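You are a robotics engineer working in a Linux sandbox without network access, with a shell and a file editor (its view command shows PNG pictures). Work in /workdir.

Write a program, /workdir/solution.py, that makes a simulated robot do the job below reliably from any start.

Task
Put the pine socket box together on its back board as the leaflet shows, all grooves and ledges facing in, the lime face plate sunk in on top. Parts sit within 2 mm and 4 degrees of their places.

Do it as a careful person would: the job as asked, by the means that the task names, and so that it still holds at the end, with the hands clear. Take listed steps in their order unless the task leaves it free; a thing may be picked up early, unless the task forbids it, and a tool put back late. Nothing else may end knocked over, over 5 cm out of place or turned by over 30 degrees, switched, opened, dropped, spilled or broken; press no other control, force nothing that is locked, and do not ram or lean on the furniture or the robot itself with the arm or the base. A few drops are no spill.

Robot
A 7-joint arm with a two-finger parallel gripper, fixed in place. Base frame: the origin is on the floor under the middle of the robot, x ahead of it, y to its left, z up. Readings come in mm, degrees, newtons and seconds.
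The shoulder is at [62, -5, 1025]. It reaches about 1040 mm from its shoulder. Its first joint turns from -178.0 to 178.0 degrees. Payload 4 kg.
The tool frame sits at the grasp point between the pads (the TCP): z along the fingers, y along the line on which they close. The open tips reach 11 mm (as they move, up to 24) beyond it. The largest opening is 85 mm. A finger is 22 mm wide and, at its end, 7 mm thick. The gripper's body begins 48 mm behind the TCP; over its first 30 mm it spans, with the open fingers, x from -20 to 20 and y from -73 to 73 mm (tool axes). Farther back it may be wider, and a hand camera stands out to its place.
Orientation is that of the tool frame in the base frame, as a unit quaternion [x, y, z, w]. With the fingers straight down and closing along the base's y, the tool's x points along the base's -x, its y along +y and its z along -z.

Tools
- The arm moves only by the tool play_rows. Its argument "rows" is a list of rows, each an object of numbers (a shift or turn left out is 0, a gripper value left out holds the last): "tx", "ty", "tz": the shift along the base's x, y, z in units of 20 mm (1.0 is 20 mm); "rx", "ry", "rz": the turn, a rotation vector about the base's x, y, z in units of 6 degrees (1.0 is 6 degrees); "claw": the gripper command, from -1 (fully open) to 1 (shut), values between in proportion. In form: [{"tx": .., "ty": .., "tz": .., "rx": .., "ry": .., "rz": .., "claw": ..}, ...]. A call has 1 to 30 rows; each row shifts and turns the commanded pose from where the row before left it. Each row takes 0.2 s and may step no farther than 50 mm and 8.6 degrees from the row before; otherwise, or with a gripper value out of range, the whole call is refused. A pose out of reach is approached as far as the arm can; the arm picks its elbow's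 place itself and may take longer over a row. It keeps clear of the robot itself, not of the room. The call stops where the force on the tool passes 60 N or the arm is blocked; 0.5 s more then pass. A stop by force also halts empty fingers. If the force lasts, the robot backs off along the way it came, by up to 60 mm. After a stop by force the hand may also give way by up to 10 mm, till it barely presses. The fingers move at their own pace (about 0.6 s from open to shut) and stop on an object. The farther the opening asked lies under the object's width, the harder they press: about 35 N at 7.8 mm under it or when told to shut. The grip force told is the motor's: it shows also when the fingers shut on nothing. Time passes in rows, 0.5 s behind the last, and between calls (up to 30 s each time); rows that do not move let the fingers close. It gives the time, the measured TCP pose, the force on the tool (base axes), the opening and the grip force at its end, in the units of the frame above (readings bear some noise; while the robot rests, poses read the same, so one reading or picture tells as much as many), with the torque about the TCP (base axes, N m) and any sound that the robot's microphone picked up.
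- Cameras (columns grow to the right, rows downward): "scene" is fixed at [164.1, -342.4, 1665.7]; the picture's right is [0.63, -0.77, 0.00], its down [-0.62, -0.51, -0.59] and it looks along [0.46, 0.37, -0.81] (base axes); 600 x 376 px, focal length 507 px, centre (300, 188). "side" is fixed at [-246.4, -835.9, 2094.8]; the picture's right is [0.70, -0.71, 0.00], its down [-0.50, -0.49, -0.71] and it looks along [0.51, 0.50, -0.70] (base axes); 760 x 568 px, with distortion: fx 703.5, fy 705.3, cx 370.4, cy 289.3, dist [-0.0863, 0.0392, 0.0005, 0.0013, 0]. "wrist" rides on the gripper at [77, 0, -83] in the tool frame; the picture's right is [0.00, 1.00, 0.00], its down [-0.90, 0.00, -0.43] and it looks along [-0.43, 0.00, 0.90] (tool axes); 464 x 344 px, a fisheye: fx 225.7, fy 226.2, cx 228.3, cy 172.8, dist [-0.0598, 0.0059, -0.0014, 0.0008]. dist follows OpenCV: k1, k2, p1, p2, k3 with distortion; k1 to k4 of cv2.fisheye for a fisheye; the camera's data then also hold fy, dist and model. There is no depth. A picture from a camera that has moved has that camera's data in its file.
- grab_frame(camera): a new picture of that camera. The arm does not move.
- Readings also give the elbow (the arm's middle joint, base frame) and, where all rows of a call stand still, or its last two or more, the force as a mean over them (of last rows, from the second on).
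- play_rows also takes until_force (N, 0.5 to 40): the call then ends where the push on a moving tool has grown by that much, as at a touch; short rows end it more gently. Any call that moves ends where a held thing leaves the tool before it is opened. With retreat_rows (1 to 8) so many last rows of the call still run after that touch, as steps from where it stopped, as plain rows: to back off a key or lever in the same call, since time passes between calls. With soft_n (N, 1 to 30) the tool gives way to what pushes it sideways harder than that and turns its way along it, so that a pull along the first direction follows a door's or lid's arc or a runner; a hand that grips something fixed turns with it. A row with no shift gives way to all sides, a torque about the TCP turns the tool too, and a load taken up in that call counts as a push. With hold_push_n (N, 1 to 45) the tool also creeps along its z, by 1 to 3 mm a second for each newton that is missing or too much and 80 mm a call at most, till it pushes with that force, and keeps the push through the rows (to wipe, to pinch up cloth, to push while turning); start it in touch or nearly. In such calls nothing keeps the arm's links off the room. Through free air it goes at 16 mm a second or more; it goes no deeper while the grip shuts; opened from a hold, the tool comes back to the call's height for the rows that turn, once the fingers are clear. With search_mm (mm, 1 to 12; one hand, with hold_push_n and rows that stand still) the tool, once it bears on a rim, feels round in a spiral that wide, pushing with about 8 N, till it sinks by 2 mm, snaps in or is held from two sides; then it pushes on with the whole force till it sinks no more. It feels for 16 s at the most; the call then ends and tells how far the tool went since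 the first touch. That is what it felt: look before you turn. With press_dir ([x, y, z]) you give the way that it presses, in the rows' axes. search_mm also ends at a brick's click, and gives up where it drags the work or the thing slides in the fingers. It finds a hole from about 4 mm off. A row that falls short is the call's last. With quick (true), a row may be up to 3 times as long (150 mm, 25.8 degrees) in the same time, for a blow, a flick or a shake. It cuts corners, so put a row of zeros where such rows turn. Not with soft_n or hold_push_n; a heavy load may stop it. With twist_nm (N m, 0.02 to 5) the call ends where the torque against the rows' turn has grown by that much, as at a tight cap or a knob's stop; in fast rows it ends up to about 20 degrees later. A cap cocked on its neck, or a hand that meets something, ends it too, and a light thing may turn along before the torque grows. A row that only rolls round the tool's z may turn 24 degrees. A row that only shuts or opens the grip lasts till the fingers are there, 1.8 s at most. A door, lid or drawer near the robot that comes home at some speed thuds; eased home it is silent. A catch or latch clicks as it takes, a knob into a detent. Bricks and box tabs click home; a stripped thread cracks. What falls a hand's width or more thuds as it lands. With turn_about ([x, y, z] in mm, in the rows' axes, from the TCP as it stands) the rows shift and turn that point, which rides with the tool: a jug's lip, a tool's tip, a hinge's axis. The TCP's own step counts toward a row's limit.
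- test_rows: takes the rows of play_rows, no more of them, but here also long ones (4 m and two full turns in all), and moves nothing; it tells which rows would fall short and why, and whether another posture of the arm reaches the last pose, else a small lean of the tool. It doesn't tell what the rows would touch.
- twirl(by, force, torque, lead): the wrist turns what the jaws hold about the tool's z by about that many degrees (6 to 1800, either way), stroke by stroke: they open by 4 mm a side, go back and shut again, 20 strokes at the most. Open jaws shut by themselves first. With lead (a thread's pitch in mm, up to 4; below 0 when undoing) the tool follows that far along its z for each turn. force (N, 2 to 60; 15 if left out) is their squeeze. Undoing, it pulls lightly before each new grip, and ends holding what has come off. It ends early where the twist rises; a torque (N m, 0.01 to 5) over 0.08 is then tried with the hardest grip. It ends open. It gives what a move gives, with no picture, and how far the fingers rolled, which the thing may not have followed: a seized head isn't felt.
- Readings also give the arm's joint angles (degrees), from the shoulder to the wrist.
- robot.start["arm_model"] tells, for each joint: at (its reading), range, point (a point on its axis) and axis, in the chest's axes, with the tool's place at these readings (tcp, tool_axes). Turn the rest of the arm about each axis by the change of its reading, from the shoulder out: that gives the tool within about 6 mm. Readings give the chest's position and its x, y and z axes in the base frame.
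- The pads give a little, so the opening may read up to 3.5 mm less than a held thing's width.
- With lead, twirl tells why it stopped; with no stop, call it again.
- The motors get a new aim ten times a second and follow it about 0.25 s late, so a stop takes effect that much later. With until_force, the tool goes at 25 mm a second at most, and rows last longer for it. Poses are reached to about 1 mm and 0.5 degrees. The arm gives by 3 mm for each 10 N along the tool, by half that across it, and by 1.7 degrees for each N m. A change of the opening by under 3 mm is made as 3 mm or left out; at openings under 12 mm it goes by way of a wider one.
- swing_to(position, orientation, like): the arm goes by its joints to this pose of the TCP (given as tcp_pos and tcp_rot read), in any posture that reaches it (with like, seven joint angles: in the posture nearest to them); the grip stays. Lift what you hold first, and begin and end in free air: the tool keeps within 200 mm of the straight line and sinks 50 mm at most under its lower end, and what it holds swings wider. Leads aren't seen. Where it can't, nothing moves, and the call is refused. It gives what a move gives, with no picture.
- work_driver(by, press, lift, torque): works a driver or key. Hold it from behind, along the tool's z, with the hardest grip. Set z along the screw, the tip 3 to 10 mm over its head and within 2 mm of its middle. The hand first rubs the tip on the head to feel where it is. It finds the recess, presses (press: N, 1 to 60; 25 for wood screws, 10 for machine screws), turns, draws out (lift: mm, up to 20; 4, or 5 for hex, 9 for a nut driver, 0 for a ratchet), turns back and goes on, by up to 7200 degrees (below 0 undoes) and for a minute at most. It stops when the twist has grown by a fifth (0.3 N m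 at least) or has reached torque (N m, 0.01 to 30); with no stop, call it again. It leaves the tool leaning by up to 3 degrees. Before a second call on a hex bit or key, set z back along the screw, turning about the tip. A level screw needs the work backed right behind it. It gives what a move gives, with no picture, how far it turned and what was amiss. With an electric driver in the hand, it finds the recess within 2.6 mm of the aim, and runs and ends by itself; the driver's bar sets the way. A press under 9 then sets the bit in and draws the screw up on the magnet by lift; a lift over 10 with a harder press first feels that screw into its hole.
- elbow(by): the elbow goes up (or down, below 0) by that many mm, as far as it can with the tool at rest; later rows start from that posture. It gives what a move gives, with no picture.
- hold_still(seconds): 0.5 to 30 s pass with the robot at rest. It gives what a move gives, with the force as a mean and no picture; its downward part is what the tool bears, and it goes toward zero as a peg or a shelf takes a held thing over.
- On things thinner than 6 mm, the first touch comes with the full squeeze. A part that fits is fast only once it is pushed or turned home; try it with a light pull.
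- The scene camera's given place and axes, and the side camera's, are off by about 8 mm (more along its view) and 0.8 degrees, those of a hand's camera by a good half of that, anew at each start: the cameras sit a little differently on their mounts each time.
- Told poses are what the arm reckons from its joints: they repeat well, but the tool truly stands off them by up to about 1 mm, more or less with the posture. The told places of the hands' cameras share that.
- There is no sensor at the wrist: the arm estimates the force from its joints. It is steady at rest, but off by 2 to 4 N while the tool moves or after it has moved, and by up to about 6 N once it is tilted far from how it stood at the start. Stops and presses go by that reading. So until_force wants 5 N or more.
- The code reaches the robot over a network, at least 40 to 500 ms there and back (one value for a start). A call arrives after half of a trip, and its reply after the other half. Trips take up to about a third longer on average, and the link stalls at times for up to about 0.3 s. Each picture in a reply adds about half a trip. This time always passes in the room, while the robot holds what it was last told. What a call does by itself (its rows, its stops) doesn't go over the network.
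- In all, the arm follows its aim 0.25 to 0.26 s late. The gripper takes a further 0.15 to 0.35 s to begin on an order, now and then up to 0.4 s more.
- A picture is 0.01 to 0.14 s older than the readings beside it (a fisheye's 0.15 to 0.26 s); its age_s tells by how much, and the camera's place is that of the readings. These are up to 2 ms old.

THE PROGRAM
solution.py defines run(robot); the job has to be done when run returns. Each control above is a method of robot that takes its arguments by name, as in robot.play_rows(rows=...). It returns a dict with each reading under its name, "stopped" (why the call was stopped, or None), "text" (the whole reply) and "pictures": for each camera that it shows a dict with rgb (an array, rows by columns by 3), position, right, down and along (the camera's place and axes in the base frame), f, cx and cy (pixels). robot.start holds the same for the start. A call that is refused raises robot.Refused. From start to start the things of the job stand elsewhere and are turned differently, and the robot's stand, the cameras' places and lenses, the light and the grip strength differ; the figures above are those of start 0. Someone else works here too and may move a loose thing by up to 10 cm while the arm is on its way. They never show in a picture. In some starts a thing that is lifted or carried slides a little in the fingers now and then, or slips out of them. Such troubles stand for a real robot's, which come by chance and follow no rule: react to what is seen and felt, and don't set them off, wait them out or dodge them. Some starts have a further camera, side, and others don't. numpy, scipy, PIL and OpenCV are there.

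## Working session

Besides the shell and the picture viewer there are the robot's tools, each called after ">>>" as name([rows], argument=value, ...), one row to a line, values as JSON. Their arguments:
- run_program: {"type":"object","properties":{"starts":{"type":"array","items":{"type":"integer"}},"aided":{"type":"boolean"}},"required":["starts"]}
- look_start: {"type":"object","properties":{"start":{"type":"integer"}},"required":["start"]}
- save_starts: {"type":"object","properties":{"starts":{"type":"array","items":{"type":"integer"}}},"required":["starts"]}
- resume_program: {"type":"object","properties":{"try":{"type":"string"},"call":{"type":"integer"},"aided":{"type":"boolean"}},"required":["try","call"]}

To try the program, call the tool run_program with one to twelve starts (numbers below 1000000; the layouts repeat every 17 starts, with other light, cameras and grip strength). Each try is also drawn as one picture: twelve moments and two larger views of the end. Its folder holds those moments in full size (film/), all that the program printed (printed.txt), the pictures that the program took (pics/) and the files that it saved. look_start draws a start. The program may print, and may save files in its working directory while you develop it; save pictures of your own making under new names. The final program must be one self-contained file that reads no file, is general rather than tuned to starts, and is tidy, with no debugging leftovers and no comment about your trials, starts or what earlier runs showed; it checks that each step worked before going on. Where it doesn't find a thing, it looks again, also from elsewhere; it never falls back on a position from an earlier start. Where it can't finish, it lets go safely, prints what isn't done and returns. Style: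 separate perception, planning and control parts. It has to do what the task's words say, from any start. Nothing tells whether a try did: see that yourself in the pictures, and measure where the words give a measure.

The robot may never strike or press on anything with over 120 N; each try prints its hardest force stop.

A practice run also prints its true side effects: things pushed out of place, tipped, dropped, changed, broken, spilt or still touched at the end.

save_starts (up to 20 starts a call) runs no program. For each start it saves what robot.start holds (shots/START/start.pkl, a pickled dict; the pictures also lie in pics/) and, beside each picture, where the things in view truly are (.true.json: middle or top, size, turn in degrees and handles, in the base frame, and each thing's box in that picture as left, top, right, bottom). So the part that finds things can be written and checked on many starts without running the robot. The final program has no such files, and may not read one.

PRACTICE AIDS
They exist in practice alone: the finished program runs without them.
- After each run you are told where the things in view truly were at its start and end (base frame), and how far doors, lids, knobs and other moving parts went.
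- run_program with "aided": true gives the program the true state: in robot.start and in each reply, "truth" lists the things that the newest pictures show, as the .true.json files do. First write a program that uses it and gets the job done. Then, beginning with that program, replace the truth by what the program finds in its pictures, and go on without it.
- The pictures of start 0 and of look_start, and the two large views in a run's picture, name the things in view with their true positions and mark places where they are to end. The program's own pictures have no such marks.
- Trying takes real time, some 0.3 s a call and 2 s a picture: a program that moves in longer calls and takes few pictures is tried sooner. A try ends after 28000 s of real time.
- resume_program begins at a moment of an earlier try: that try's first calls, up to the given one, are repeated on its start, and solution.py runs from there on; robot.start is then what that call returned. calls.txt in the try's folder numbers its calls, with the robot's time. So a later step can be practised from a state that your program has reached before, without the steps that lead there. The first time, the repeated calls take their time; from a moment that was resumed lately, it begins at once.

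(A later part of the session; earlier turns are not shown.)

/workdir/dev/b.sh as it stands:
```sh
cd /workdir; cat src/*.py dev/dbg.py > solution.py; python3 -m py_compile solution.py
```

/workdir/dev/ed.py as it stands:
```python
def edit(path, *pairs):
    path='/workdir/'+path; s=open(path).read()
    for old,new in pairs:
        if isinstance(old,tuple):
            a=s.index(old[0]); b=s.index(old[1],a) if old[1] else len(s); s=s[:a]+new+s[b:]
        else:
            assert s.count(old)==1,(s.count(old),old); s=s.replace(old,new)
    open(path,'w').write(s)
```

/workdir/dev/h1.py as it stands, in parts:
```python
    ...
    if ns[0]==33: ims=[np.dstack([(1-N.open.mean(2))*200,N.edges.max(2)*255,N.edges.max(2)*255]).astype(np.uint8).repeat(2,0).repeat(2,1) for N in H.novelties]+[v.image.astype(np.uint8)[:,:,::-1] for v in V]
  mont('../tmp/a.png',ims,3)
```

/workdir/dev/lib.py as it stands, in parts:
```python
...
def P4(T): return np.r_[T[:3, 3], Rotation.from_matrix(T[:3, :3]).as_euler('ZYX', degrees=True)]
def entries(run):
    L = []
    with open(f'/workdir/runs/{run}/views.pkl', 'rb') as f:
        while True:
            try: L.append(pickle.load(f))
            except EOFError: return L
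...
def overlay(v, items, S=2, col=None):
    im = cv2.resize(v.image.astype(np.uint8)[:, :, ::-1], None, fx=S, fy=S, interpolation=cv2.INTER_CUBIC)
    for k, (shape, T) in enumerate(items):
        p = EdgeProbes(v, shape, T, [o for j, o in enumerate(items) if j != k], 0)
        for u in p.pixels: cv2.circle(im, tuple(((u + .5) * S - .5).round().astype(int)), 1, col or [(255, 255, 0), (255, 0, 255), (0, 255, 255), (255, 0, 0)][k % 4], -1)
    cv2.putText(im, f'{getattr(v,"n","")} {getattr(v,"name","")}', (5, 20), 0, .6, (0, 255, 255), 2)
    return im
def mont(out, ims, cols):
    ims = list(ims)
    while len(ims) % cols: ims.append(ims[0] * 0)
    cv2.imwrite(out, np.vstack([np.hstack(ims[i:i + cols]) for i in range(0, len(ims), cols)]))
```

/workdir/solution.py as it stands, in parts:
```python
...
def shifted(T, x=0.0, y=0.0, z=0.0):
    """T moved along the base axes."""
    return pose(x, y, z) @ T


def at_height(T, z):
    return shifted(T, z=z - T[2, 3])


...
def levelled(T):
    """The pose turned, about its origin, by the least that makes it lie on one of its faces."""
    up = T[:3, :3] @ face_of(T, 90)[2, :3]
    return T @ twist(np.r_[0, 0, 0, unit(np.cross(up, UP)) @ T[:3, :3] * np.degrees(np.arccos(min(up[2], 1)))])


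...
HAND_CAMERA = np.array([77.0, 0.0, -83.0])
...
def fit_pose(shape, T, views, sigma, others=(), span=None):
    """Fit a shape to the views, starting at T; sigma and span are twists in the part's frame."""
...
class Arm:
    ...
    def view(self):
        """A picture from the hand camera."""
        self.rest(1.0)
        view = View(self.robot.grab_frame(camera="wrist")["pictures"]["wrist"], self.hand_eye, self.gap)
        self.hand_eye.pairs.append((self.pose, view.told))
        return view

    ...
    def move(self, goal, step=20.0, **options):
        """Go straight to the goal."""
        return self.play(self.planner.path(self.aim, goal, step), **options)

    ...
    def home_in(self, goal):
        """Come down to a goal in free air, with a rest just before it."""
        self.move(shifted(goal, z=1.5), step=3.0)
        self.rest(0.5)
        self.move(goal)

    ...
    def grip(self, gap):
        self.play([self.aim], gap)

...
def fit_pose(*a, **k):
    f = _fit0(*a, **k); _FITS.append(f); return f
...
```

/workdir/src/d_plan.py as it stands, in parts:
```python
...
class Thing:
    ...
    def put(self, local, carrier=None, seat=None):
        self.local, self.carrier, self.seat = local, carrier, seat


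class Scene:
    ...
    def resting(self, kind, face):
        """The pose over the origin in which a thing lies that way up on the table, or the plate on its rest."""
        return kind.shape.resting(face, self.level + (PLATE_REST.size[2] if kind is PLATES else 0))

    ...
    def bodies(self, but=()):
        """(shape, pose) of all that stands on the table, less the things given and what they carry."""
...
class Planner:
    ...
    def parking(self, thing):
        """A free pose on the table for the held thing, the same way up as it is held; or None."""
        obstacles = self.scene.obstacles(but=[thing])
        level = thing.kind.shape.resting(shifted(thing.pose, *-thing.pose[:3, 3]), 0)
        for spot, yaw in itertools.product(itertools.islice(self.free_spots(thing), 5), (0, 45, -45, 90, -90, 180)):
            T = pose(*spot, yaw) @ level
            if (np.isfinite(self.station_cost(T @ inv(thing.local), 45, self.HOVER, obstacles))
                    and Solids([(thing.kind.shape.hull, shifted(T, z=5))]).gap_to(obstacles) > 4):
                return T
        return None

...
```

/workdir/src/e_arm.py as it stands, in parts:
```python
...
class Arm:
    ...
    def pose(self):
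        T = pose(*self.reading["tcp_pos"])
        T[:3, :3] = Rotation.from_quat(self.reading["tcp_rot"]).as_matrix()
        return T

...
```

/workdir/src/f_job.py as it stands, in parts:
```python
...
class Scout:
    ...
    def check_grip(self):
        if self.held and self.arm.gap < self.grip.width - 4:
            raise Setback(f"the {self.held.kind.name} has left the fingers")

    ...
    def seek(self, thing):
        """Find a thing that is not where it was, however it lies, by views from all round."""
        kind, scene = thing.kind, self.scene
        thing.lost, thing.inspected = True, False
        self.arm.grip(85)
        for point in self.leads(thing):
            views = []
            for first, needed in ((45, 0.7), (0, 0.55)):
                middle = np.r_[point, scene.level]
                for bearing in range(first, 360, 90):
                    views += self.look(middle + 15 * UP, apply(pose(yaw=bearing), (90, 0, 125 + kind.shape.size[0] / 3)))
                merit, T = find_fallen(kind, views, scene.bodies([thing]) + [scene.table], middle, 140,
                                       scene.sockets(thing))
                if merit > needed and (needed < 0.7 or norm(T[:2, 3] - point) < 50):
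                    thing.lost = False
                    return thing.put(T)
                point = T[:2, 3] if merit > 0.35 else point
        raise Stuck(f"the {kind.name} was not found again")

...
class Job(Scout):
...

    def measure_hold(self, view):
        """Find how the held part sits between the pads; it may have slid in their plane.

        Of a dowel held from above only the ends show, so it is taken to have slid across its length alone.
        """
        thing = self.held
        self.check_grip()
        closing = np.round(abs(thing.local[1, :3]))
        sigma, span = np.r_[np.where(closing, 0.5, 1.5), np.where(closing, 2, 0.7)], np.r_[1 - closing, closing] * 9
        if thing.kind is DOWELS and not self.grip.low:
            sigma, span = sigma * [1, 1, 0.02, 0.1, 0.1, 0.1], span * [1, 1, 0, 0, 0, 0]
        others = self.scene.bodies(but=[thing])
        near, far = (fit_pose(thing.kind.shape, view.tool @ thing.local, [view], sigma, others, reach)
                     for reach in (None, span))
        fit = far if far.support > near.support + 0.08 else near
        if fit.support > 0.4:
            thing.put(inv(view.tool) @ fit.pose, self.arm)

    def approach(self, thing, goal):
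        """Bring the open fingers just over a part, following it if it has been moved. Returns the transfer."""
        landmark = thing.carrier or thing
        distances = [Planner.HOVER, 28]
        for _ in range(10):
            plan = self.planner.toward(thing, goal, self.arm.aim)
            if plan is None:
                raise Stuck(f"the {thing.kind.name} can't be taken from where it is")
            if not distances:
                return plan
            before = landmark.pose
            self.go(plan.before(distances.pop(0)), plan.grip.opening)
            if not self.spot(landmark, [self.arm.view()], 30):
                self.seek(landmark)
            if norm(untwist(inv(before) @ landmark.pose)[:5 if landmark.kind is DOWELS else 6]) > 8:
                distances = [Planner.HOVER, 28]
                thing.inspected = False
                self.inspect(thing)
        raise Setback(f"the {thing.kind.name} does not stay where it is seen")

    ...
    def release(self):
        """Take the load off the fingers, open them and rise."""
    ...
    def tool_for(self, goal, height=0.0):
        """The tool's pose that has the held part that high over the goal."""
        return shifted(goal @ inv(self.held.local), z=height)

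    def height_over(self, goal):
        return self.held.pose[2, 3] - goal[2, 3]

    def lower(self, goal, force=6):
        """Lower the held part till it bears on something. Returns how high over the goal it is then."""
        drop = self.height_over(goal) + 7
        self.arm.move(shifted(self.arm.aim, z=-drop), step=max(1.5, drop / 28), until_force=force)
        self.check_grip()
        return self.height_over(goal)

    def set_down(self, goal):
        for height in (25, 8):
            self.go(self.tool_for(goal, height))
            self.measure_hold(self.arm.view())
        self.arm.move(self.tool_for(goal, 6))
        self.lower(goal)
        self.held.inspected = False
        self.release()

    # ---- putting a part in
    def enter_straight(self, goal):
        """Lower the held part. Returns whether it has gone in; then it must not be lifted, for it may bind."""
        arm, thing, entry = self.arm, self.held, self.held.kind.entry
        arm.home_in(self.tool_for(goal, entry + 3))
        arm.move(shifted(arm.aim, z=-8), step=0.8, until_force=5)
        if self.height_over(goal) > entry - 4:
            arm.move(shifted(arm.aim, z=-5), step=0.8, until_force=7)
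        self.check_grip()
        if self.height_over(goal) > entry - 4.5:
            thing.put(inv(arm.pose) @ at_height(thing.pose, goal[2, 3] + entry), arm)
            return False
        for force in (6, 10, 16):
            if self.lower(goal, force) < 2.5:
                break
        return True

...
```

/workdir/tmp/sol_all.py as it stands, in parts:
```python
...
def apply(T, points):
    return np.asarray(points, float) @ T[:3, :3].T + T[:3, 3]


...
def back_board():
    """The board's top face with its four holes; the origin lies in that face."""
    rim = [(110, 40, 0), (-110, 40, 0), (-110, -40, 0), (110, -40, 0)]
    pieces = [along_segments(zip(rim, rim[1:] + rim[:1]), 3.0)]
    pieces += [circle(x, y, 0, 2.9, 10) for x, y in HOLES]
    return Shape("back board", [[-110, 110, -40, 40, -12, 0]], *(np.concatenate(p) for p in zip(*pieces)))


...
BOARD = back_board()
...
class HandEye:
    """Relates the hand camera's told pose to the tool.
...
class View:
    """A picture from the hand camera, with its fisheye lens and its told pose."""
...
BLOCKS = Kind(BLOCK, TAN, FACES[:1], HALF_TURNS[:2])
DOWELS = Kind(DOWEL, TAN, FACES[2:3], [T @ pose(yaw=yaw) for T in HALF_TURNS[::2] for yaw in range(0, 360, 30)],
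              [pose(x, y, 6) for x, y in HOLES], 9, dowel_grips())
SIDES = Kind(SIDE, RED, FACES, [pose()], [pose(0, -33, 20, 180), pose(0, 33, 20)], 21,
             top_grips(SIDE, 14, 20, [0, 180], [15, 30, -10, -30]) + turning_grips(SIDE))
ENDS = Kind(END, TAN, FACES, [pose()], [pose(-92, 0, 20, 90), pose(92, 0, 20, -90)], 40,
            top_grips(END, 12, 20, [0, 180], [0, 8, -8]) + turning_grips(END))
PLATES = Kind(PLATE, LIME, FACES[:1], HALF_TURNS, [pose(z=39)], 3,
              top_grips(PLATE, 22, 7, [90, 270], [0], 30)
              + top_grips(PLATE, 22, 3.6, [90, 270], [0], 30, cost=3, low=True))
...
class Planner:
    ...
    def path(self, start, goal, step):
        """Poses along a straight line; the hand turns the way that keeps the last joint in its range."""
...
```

```bash
cd /workdir/dev; cat > crop.py <<'E'
from lib import *
import sys
# crop.py run n1 n2 ... : zoom on the held thing / last loose thing, with believed outline
E=entries(sys.argv[1]); ims=[]
K={k.name:k for k in (BLOCKS,DOWELS,SIDES,ENDS,PLATES)}
for n in map(int,sys.argv[2:]):
    e=E[n]; h=HandEye(); h.offset,h.mount,h.correction=e['he']; v=View(e['pic'],h,e['gap']); v.n=n; v.name=e['name']
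    items=[(BOARD,e['board'])]+[(K[t[0]].shape,t[1]) for t in e['things']]
    im=overlay(v,items,3)[330:800,450:930].copy(); cv2.putText(im,str(n),(5,20),0,.6,(0,255,255),2); ims.append(im)
    print(n,P4(e['tool']@pose(pitch=180)),[(t['centre'],t['tilt']) for t in e['truth'] if t['name'] in('dowel','back board')])
mont('../tmp/a.png',ims,min(len(ims),4))
E
python3 crop.py 021_start55 38 39 40 41
```

```text
38 [ 636.9   -34.5   818.6  -119.74    0.06   -0.1 ] [([564.0, 114.0, 759.0], 0), ([564.0, 74.0, 759.0], 0), ([637.0, -34.0, 794.0], 0), ([637.0, 86.0, 761.0], 0), ([670.0, 26.0, 749.0], 0)]
39 [ 636.7   -35.1   802.3  -119.74    0.06   -0.1 ] [([564.0, 114.0, 759.0], 0), ([564.0, 74.0, 759.0], 0), ([637.0, -34.0, 778.0], 0), ([637.0, 86.0, 761.0], 0), ([670.0, 26.0, 749.0], 0)]
40 [ 635.9   -34.8   802.9  -120.15   -0.35   -0.07] [([564.0, 114.0, 759.0], 0), ([564.0, 74.0, 759.0], 0), ([636.0, -35.0, 770.0], 1), ([637.0, 86.0, 761.0], 0), ([670.0, 26.0, 749.0], 0)]
41 [ 632.5   -39.9   803.3  -120.     -0.36   -0.07] [([564.0, 114.0, 759.0], 0), ([564.0, 74.0, 759.0], 0), ([633.0, -40.0, 770.0], 0), ([632.0, 80.0, 768.0], 3), ([665.0, 20.0, 755.0], 3)]
```

View /workdir/tmp/a.png

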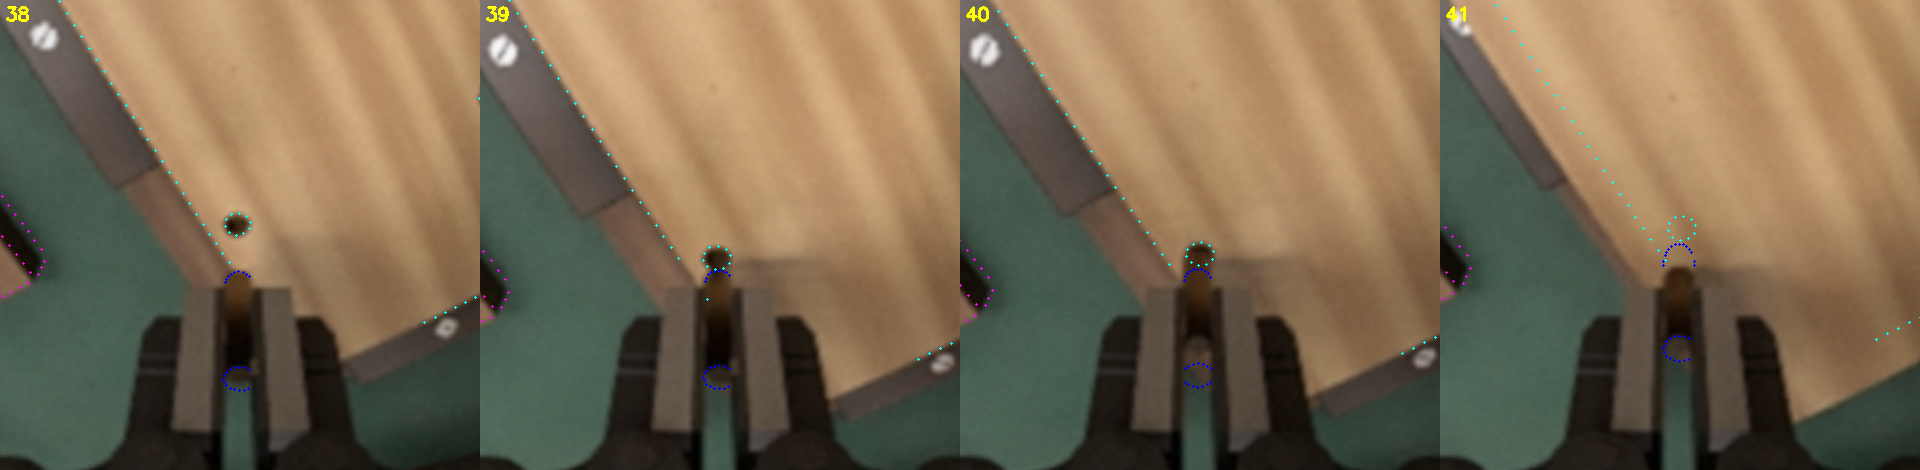

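```bash
cd /workdir/dev; cat > t4.py <<'E'
from lib import *
import os
N={'face plate':'lime face plate'}
for d in sorted(glob.glob('/workdir/runs/0[12]*')):
    r=d.split('/')[-1]
    if not os.path.exists(d+'/views.pkl'): continue
    last=None; out=[]
    for e in entries(r):
        held=[t for t in e.get('things',[]) if t[3]]
        if not held or not e.get('truth'): last=None; continue
        tr=e['truth']['things'] if isinstance(e['truth'],dict) else e['truth']
        c=[t for t in tr if t['name']==N.get(held[0][0],held[0][0])]
        if not c: continue
        t=min(c,key=lambda t:norm(t['centre']-held[0][1][:3,3])); p=apply(inv(e['tool']),t['centre'])
        ref=apply(inv(e['tool']),held[0][1][:3,3]) if last is None else last
        if norm(p-ref)>2.0 and e['gap']>3: out.append(f"v{e['n']} {held[0][0][:5]} {e['name']}{'*' if last is None else ''} {(p-ref).round(1)} t{t['tilt']}")
        last=p
    if out: print(r,'; '.join(out[:6]))
E
python3 t4.py | cut -c1-330
```

```text
013_start35 v24 dowel pick* [ 1.5 -0.1 -1.8] t0; v30 dowel pick* [ 2.3 -0.2 -1.7] t0; v36 dowel pick* [ 0.2  0.1 -2.3] t0; v81 face  insert [0.3 0.4 2.6] t0
013_start41 v18 dowel pick* [ 0.3  0.1 -2. ] t0; v24 dowel pick* [ 1.8 -0.1 -2. ] t0; v30 dowel pick* [ 0.9  0.1 -1.9] t0
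015_start43 v24 dowel pick* [ 0.7 -0.1 -1.9] t0; v30 dowel pick* [ 0.9  0.1 -2.4] t0; v36 dowel pick* [ 0.6 -0.3 -2.2] t0
015_start44 v24 dowel pick* [ 0.9  0.1 -1.8] t0; v27 dowel insert [ 1.9  0.2 -1. ] t9; v32 dowel pick* [ 1.6  0.1 -2.5] t0; v45 dowel pick* [ 1.1 -0.4 -3. ] t0; v58 dowel pick* [ 1.7 -0.6 -3. ] t0; v71 dowel pick* [ 2.  -0.4 -4. ] t0
015_start49 v18 dowel pick* [ 1.2 -0.4 -1.6] t0; v24 dowel pick* [ 2.2  0.2 -2.2] t0; v30 dowel pick* [ 1.3 -0.8 -1.7] t0
017_start50 v65 end p insert [0.3 0.2 2.1] t0; v72 end p insert [ 0.2 -1.7  4.1] t0
017_start54 v47 long  pick* [-1.6 -0.6 -1.3] t0; v48 long  insert [ 1.1  2.  -0.1] t1
021_start46 v46 dowel pick* [1.6 1.3 0.7] t0
021_start47 v34 dowel pick* [-2.7 -1.4  1.9] t91
021_start55 v40 dowel insert [-1.   0.5  8.6] t1; v59 dowel pick* [ 3.6  0.  -7.1] t0; v81 dowel pick* [ 3.4 -0.1 -7.7] t0; v103 dowel pick* [ 4.3  0.5 -7.5] t0
021_start56 v45 dowel pick* [-2.  -0.8 -1.4] t107
```

```bash
cd /workdir/dev; python3 - <<'E'
from ed import edit
edit('src/f_job.py',
(('    def measure_hold','    def approach'),'''    def measure_hold(self, view):
        """Find how the held part sits between the pads: about where it was, or lower if it has slid.

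        One view can't tell how far away a dowel is, so it is taken to have moved either sideways or down.
        """
        thing = self.held
        self.check_grip()
        shape, T, others = thing.kind.shape, view.tool @ thing.local, self.scene.bodies(but=[thing])
        closing, upward = np.round(abs(thing.local[1, :3])), abs(T[2, :3])
        sigma = np.r_[np.where(closing, 0.5, 1.5), np.where(closing, 2, 0.7)]
        span = np.r_[(2 + 6 * upward) * (1 - closing), 9 * closing]
        near_sigma = far_sigma = sigma
        if thing.kind is DOWELS and not self.grip.low:
            near_sigma, far_sigma = sigma * [1, 1, 0.02, 0.1, 0.1, 0.1], sigma * [0.02, 1, 2, 0.1, 0.1, 0.1]
            span = np.r_[0, 0, 8, 0, 0, 0]
        near = fit_pose(shape, T, [view], near_sigma, others)
        far = fit_pose(shape, shifted(T, z=-6), [view], far_sigma, others, span)
        doubt = 0.1 * max(0, norm((near.pose - T)[:2, 3]) - 0.8)
        fit = far if far.support > near.support + 0.08 - doubt else near
        if fit.support > 0.4:
            thing.put(inv(view.tool) @ fit.pose, self.arm)

    def felt_at(self, z):
        """Correct the held part's height by a touch. It shifts along the line of sight, which pictures can't judge."""
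        thing, sight = self.held, (self.held.local[:3, 3] - HAND_CAMERA) * [1, 0, 1]
        shift = sight * (z - thing.pose[2, 3]) / min(self.arm.pose[2, :3] @ sight, -0.6 * norm(sight))
        thing.put(inv(self.arm.pose) @ at_height(self.arm.pose @ shifted(thing.local, *shift), z), self.arm)

'''),
('''        arm.home_in(self.tool_for(goal, entry + 3))
        arm.move(shifted(arm.aim, z=-8), step=0.8, until_force=5)
''','''        if self.height_over(goal) > entry - 4:
            arm.home_in(self.tool_for(goal, entry + 3))
            arm.move(shifted(arm.aim, z=-8), step=0.8, until_force=5)
'''),
('''            thing.put(inv(arm.pose) @ at_height(thing.pose, goal[2, 3] + entry), arm)
''','''            self.felt_at(goal[2, 3] + entry)
'''),
('arm, thing, entry = self.arm, self.held, self.held.kind.entry','arm, entry = self.arm, self.held.kind.entry'),
('''        self.lower(goal)
        self.held.inspected = False
        self.release()
''','''        thing = self.held
        self.lower(goal)
        self.felt_at(goal[2, 3])
        self.release()
        thing.put(thing.kind.shape.resting(levelled(thing.pose), self.scene.level))
        thing.inspected = False
'''),
('((45, 0.7), (0, 0.55))','((45, 0.65), (0, 0.55))'),('(needed < 0.7 or','(len(views) > 4 or'))
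edit('src/d_plan.py',('level = thing.kind.shape.resting(shifted(thing.pose, *-thing.pose[:3, 3]), 0)','level = thing.kind.shape.resting(levelled(shifted(thing.pose, *-thing.pose[:3, 3])), 0)'))
E
cd ..; sh dev/b.sh; cat >> solution.py <<'E'
CHAOS = {'long side': (0.4, 2), 'end piece': (0.4, 2), 'face plate': (0.5, 1)}
E
```

```text
(no output)
```

>>> run_program(starts=[55,57,58,59,60,61], aided=true)

```text
start 55: the program ran to its end; ended at 905 s after 413 calls; force stops 0; side effects: none; picture: runs/022_start55/film.png
truly, at the start (base frame, mm): dowel middle [564.0, 114.0, 759.0], turned -90.0 degrees; dowel middle [564.0, 74.0, 759.0], turned -90.0 degrees; dowel middle [565.0, 34.0, 759.0], turned -90.0 degrees; dowel middle [565.0, -6.0, 759.0], turned -90.0 degrees; long side middle [654.0, -169.0, 760.0], turned -15.0 degrees; end piece middle [494.0, -58.0, 760.0], turned -7.0 degrees; long side middle [719.0, -242.0, 760.0], turned 2.0 degrees; end piece middle [489.0, 304.0, 760.0], turned -1.0 degrees; lime face plate middle [579.0, 376.0, 754.0], turned -84.0 degrees; clip-in switch middle [410.0, -402.0, 750.0], turned -85.0 degrees; clip-in switch middle [505.0, -402.0, 750.0], turned -93.0 degrees; clip-in switch middle [410.0, -467.0, 750.0], turned -87.0 degrees; clip-in switch middle [505.0, -467.0, 750.0], turned -96.0 degrees; clip-in blank middle [600.0, -402.0, 748.0], turned -86.0 degrees; clip-in switch middle [600.0, -467.0, 750.0], turned -90.0 degrees; blue fuse middle [380.0, -605.0, 753.0], turned -82.0 degrees
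truly, at the end (base frame, mm): dowel middle [704.0, -34.0, 761.0], turned 130.0 degrees; dowel middle [704.0, 86.0, 761.0], turned 90.0 degrees; dowel middle [638.0, -34.0, 761.0], turned 45.0 degrees; dowel middle [638.0, 86.0, 761.0], turned -147.0 degrees; long side middle [704.0, 26.0, 775.0], turned -90.0 degrees; end piece middle [494.0, -58.0, 760.0], turned -7.0 degrees; long side middle [638.0, 25.0, 775.0], turned 90.0 degrees; end piece middle [489.0, 304.0, 760.0], turned -1.0 degrees; lime face plate middle [579.0, 376.0, 754.0], turned -84.0 degrees; dowel block middle [564.0, 54.0, 746.0], turned -89.0 degrees; back board middle [671.0, 26.0, 749.0], turned -90.0 degrees; clip-in switch middle [505.0, -402.0, 750.0], turned -93.0 degrees; clip-in switch middle [410.0, -402.0, 750.0], turned -85.0 degrees; clip-in blank middle [600.0, -402.0, 748.0], turned -86.0 degrees; clip-in switch middle [505.0, -467.0, 750.0], turned -96.0 degrees; clip-in switch middle [410.0, -467.0, 750.0], turned -87.0 degrees
truly, parts that move: brown carton right top flap turns from 90 (shut) to 0 (open) degrees: -0 at the start, -0 to -0 on the way, -0 at the end
Trying again: the long side has left the fingers.
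Trying again: the arm was stopped: out of reach.
Trying again: the arm was stopped: out of reach.
Trying again: the arm was stopped: out of reach.
Trying again: the arm was stopped: out of reach.
Trying again: the arm was stopped: out of reach.
Trying again: the arm was stopped: out of reach.
Trying again: the arm was stopped: out of reach.
Trying again: the arm was stopped: out of reach.
Trying again: the arm was stopped: out of reach.
Trying again: the arm was stopped: out of reach.
Trying again: the arm was stopped: out of reach.
Trying again: the arm was stopped: out of reach.
Trying again: the arm was stopped: out of reach.
Trying again: the arm was stopped: out of reach.
Trying again: the arm was stopped: out of reach.
Trying again: the arm was stopped: out of reach.
Trying again: the arm was stopped: out of reach.
Trying again: the arm was stopped: out of reach.
Trying again: the arm was stopped: out of reach.
Trying again: the arm was stopped: out of reach.
Trying again: the arm was stopped: out of reach.
Trying again: the arm was stopped: out of reach.
Trying again: the arm was stopped: out of reach.
Not finished: there were too many setbacks. Not mounted: 2 x end piece, 1 x face plate.

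start 57: the program ran to its end; ended at 699 s after 339 calls; force stops 0; side effects: none; picture: runs/022_start57/film.png
truly, at the start (base frame, mm): dowel middle [553.0, -46.0, 759.0], turned -71.0 degrees; dowel middle [566.0, -84.0, 759.0], turned -71.0 degrees; dowel middle [580.0, -122.0, 759.0], turned -71.0 degrees; long side middle [681.0, -303.0, 760.0], turned -11.0 degrees; end piece middle [620.0, 38.0, 760.0], turned 140.0 degrees; long side middle [626.0, -383.0, 760.0], turned -165.0 degrees; end piece middle [568.0, 284.0, 760.0], turned -8.0 degrees; lime face plate middle [672.0, 232.0, 754.0], turned -82.0 degrees; clip-in switch middle [460.0, -552.0, 750.0], turned -85.0 degrees; dowel block middle [573.0, -103.0, 746.0], turned -71.0 degrees; clip-in switch middle [555.0, -552.0, 750.0], turned -93.0 degrees; clip-in switch middle [460.0, -617.0, 750.0], turned -87.0 degrees; clip-in blank middle [650.0, -552.0, 748.0], turned -86.0 degrees; clip-in switch middle [555.0, -617.0, 750.0], turned -96.0 degrees; back board middle [720.0, -125.0, 749.0], turned -90.0 degrees
truly, at the end (base frame, mm): dowel middle [752.0, -184.0, 761.0], turned 157.0 degrees; dowel middle [686.0, -184.0, 761.0], turned 98.0 degrees; dowel middle [687.0, -64.0, 761.0], turned -150.0 degrees; long side middle [685.0, -263.0, 753.0], turned 1.0 degrees; end piece middle [620.0, 38.0, 760.0], turned 140.0 degrees; long side middle [659.0, -391.0, 747.0], turned -155.0 degrees; end piece middle [568.0, 284.0, 760.0], turned -8.0 degrees; lime face plate middle [672.0, 232.0, 754.0], turned -82.0 degrees; back board middle [719.0, -124.0, 749.0], turned -90.0 degrees; dowel block middle [573.0, -103.0, 746.0], turned -71.0 degrees; clip-in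 blank middle [650.0, -552.0, 748.0], turned -86.0 degrees; clip-in switch middle [555.0, -552.0, 750.0], turned -93.0 degrees; clip-in switch middle [460.0, -552.0, 750.0], turned -85.0 degrees; clip-in switch middle [650.0, -617.0, 750.0], turned -90.0 degrees; clip-in switch middle [555.0, -617.0, 750.0], turned -96.0 degrees; clip-in switch middle [460.0, -617.0, 750.0], turned -87.0 degrees
truly, parts that move: brown carton right top flap turns from 90 (shut) to 0 (open) degrees: -0 at the start, -0 to -0 on the way, -0 at the end
Trying again: the dowel has left the fingers.
Trying again: the long side has left the fingers.
Trying again: the long side has left the fingers.
Not finished: the long side can't be taken from where it is. Not mounted: 2 x long side, 2 x end piece, 1 x face plate.

start 58: the program ran to its end; ended at 1116 s after 463 calls; force stops 0; side effects: none; picture: runs/022_start58/film.png
truly, at the start (base frame, mm): long side middle [679.0, -279.0, 760.0], turned -14.0 degrees; end piece middle [617.0, 192.0, 760.0], turned -171.0 degrees; long side middle [580.0, -377.0, 760.0], turned -3.0 degrees; end piece middle [587.0, 64.0, 760.0], turned 147.0 degrees; lime face plate middle [523.0, 260.0, 754.0], turned -78.0 degrees; clip-in switch middle [410.0, -502.0, 750.0], turned -85.0 degrees; clip-in switch middle [410.0, -567.0, 750.0], turned -87.0 degrees; clip-in switch middle [505.0, -502.0, 750.0], turned -93.0 degrees
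truly, at the end (base frame, mm): dowel middle [704.0, -135.0, 761.0], turned -180.0 degrees; dowel middle [704.0, -15.0, 761.0], turned 90.0 degrees; dowel middle [638.0, -135.0, 761.0], turned 60.0 degrees; dowel middle [638.0, -15.0, 761.0], turned -90.0 degrees; long side middle [685.0, -258.0, 747.0], turned -18.0 degrees; end piece middle [617.0, 192.0, 760.0], turned -171.0 degrees; long side middle [575.0, -292.0, 757.0], turned 45.0 degrees; end piece middle [587.0, 64.0, 760.0], turned 147.0 degrees; lime face plate middle [523.0, 260.0, 754.0], turned -78.0 degrees; clip-in blank middle [600.0, -502.0, 748.0], turned -86.0 degrees; clip-in switch middle [505.0, -502.0, 750.0], turned -93.0 degrees; clip-in switch middle [600.0, -567.0, 750.0], turned -90.0 degrees; clip-in switch middle [410.0, -502.0, 750.0], turned -85.0 degrees; dowel block middle [530.0, -77.0, 746.0], turned -60.0 degrees; clip-in switch middle [505.0, -567.0, 750.0], turned -96.0 degrees; back board middle [671.0, -75.0, 749.0], turned -90.0 degrees
truly, parts that move: brown carton right top flap turns from 90 (shut) to 0 (open) degrees: -0 at the start, -0 to -0 on the way, -0 at the end; brown carton right wall turns from 90 (shut) to 0 (open) degrees: 2 at the start, 2 to 2 on the way, 2 at the end; brown carton back top flap turns from 90 (shut) to 0 (open) degrees: 0 at the start, 0 to 0 on the way, 0 at the end; brown carton back wall turns from 90 (shut) to 0 (open) degrees: 178 at the start, 178 to 178 on the way, 178 at the end; brown carton right bottom flap turns from 90 (shut) to 0 (open) degrees: -0 at the start, -0 to -0 on the way, -0 at the end
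Trying again: the arm was stopped: the held thing left the tool.
Trying again: the long side has left the fingers.
Trying again: the long side has left the fingers.
Not finished: the long side was not found again. Not mounted: 2 x long side, 2 x end piece, 1 x face plate.

start 59: the program ran to its end; ended at 509 s after 271 calls; force stops 0; side effects: none; picture: runs/022_start59/film.png
truly, at the start (base frame, mm): dowel middle [498.0, -33.0, 759.0], turned -86.0 degrees; dowel middle [501.0, -73.0, 759.0], turned -86.0 degrees; dowel middle [503.0, -113.0, 759.0], turned -86.0 degrees; dowel middle [506.0, -153.0, 759.0], turned -86.0 degrees; long side middle [623.0, -395.0, 760.0], turned -13.0 degrees; end piece middle [424.0, 16.0, 760.0], turned 29.0 degrees; long side middle [646.0, -298.0, 760.0], turned 6.0 degrees; end piece middle [539.0, 64.0, 760.0], turned -75.0 degrees; lime face plate middle [521.0, 288.0, 754.0], turned -97.0 degrees; socket box leaflet middle [707.0, 233.0, 873.0], turned -90.0 degrees; dowel block middle [502.0, -93.0, 746.0], turned -86.0 degrees; plate rest middle [521.0, 288.0, 746.0], turned -97.0 degrees; back board middle [620.0, -125.0, 749.0], turned -90.0 degrees
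truly, at the end (base frame, mm): dowel middle [654.0, -184.0, 761.0], turned 150.0 degrees; dowel middle [654.0, -64.0, 761.0], turned 90.0 degrees; dowel middle [588.0, -184.0, 761.0], turned 33.0 degrees; dowel middle [588.0, -64.0, 761.0], turned -150.0 degrees; long side middle [623.0, -395.0, 760.0], turned -13.0 degrees; end piece middle [424.0, 16.0, 760.0], turned 29.0 degrees; long side middle [641.0, -271.0, 754.0], turned 34.0 degrees; end piece middle [539.0, 64.0, 760.0], turned -75.0 degrees; lime face plate middle [521.0, 288.0, 754.0], turned -97.0 degrees; back board middle [621.0, -124.0, 749.0], turned -90.0 degrees; dowel block middle [502.0, -93.0, 746.0], turned -86.0 degrees; clip-in blank middle [550.0, -552.0, 748.0], turned -86.0 degrees; clip-in switch middle [455.0, -552.0, 750.0], turned -93.0 degrees; clip-in switch middle [550.0, -617.0, 750.0], turned -90.0 degrees; clip-in switch middle [360.0, -552.0, 750.0], turned -85.0 degrees
truly, parts that move: brown carton right top flap turns from 90 (shut) to 0 (open) degrees: -0 at the start, -0 to -0 on the way, -0 at the end
Trying again: the long side has left the fingers.
Not finished: the long side can't be taken from where it is. Not mounted: 2 x long side, 2 x end piece, 1 x face plate.

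start 60: the program ran to its end; ended at 1384 s after 717 calls; force stops 0; side effects: none; picture: runs/022_start60/film.png
truly, at the start (base frame, mm): dowel middle [580.0, 83.0, 759.0], turned -76.0 degrees; dowel middle [590.0, 45.0, 759.0], turned -76.0 degrees; dowel middle [600.0, 6.0, 759.0], turned -76.0 degrees; dowel middle [610.0, -33.0, 759.0], turned -76.0 degrees; long side middle [703.0, -258.0, 760.0], turned 177.0 degrees; end piece middle [670.0, 95.0, 760.0], turned 32.0 degrees; long side middle [683.0, -352.0, 760.0], turned -26.0 degrees; end piece middle [598.0, 155.0, 760.0], turned 86.0 degrees; lime face plate middle [620.0, 301.0, 754.0], turned -111.0 degrees; dowel block middle [595.0, 25.0, 746.0], turned -76.0 degrees; back board middle [720.0, -75.0, 749.0], turned -90.0 degrees; plate rest middle [620.0, 301.0, 746.0], turned -111.0 degrees
truly, at the end (base frame, mm): dowel middle [753.0, -134.0, 761.0], turned 165.0 degrees; dowel middle [754.0, -14.0, 761.0], turned 104.0 degrees; dowel middle [687.0, -134.0, 761.0], turned 29.0 degrees; dowel middle [688.0, -14.0, 761.0], turned -155.0 degrees; long side middle [688.0, -74.0, 775.0], turned 90.0 degrees; end piece middle [720.0, -167.0, 775.0], turned -91.0 degrees; long side middle [754.0, -75.0, 775.0], turned -90.0 degrees; end piece middle [721.0, 18.0, 775.0], turned 89.0 degrees; lime face plate middle [721.0, -74.0, 794.0], turned -91.0 degrees; back board middle [720.0, -74.0, 749.0], turned -90.0 degrees; dowel block middle [595.0, 26.0, 746.0], turned -76.0 degrees; plate rest middle [620.0, 301.0, 746.0], turned -111.0 degrees; socket box leaflet middle [823.0, 284.0, 873.0], turned -86.0 degrees
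truly, parts that move: brown carton right top flap turns from 90 (shut) to 0 (open) degrees: -0 at the start, -0 to -0 on the way, -0 at the end
Trying again: the long side has left the fingers.
Trying again: the long side has left the fingers.
Trying again: the end piece has left the fingers.
Trying again: the end piece has left the fingers.
Trying again: the face plate has left the fingers.

start 61: the program ran to its end; ended at 677 s after 317 calls; force stops 0; side effects: none; picture: runs/022_start61/film.png
truly, at the start (base frame, mm): dowel middle [608.0, 118.0, 759.0], turned -114.0 degrees; dowel middle [592.0, 81.0, 759.0], turned -114.0 degrees; dowel middle [575.0, 45.0, 759.0], turned -114.0 degrees; dowel middle [559.0, 8.0, 759.0], turned -114.0 degrees; long side middle [868.0, 56.0, 760.0], turned -87.0 degrees; end piece middle [584.0, 257.0, 760.0], turned -109.0 degrees; long side middle [634.0, -153.0, 760.0], turned -50.0 degrees; end piece middle [668.0, 268.0, 760.0], turned -106.0 degrees; lime face plate middle [595.0, 393.0, 754.0], turned -93.0 degrees; dowel block middle [584.0, 63.0, 746.0], turned -114.0 degrees; back board middle [720.0, 75.0, 749.0], turned -90.0 degrees; clip-in switch middle [460.0, -352.0, 750.0], turned -85.0 degrees; clip-in switch middle [555.0, -352.0, 750.0], turned -93.0 degrees
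truly, at the end (base frame, mm): dowel middle [753.0, 16.0, 761.0], turned 120.0 degrees; dowel middle [753.0, 136.0, 761.0], turned 60.0 degrees; dowel middle [687.0, 16.0, 761.0], turned 30.0 degrees; dowel middle [687.0, 136.0, 761.0], turned 150.0 degrees; long side middle [856.0, 55.0, 747.0], turned -70.0 degrees; end piece middle [584.0, 257.0, 760.0], turned -109.0 degrees; long side middle [753.0, 76.0, 775.0], turned -90.0 degrees; end piece middle [668.0, 268.0, 760.0], turned -106.0 degrees; lime face plate middle [595.0, 393.0, 754.0], turned -93.0 degrees; back board middle [720.0, 76.0, 749.0], turned -90.0 degrees; dowel block middle [583.0, 63.0, 746.0], turned -114.0 degrees; clip-in blank middle [650.0, -352.0, 748.0], turned -86.0 degrees; plate rest middle [595.0, 393.0, 746.0], turned -93.0 degrees; socket box leaflet middle [830.0, 428.0, 873.0], turned -89.0 degrees; clip-in switch middle [555.0, -352.0, 750.0], turned -93.0 degrees
Trying again: the long side has left the fingers.
Not finished: the long side can't be taken from where it is. Not mounted: 1 x long side, 2 x end piece, 1 x face plate.
```

```bash
cd /workdir; ls; ls runs | tail -30; wc -l src/*.py; cat dev/b.sh; cat dev/ev.sh
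```

```text
__pycache__
dev
dump.py
pics
runs
shots
solution.py
src
src_017
start0
tmp
013_start40
013_start41
014_start35
015_start42
015_start43
015_start44
015_start45
015_start46
015_start47
015_start48
015_start49
016_start48
017_start44
017_start46
017_start48
017_start50
017_start51
017_start52
017_start53
017_start54
021_start46
021_start47
021_start55
021_start56
022_start55
022_start57
022_start58
022_start59
022_start60
022_start61
  329 src/a_geometry.py
  228 src/b_fit.py
  214 src/c_find.py
  171 src/c_hunt.py
  497 src/d_plan.py
  118 src/e_arm.py
  482 src/f_job.py
 2039 total
cd /workdir; cat src/*.py dev/dbg.py > solution.py; python3 -m py_compile solution.py
for d in /workdir/runs/$1*; do echo "== $d $(tail -1 $d/log.txt)"; grep -E "CHAOS|hunt|PRESS|SETDOWN|!! (St|UN|EXC)|!! Setback.*(miss|met|go in|way|stopped|stay|turned)|pick .*(False|low True)|^  lower" $d/log.txt | sed -E 's/^  lower (T|F).*/\1/; s/ +/ /g' | awk '/^[TF]$/{printf "%s",$0; n=1; next} {if(n)print ""; n=0; print substr($0,1,150)} END{if(n)print ""}' | head -${2:-30}; done
```

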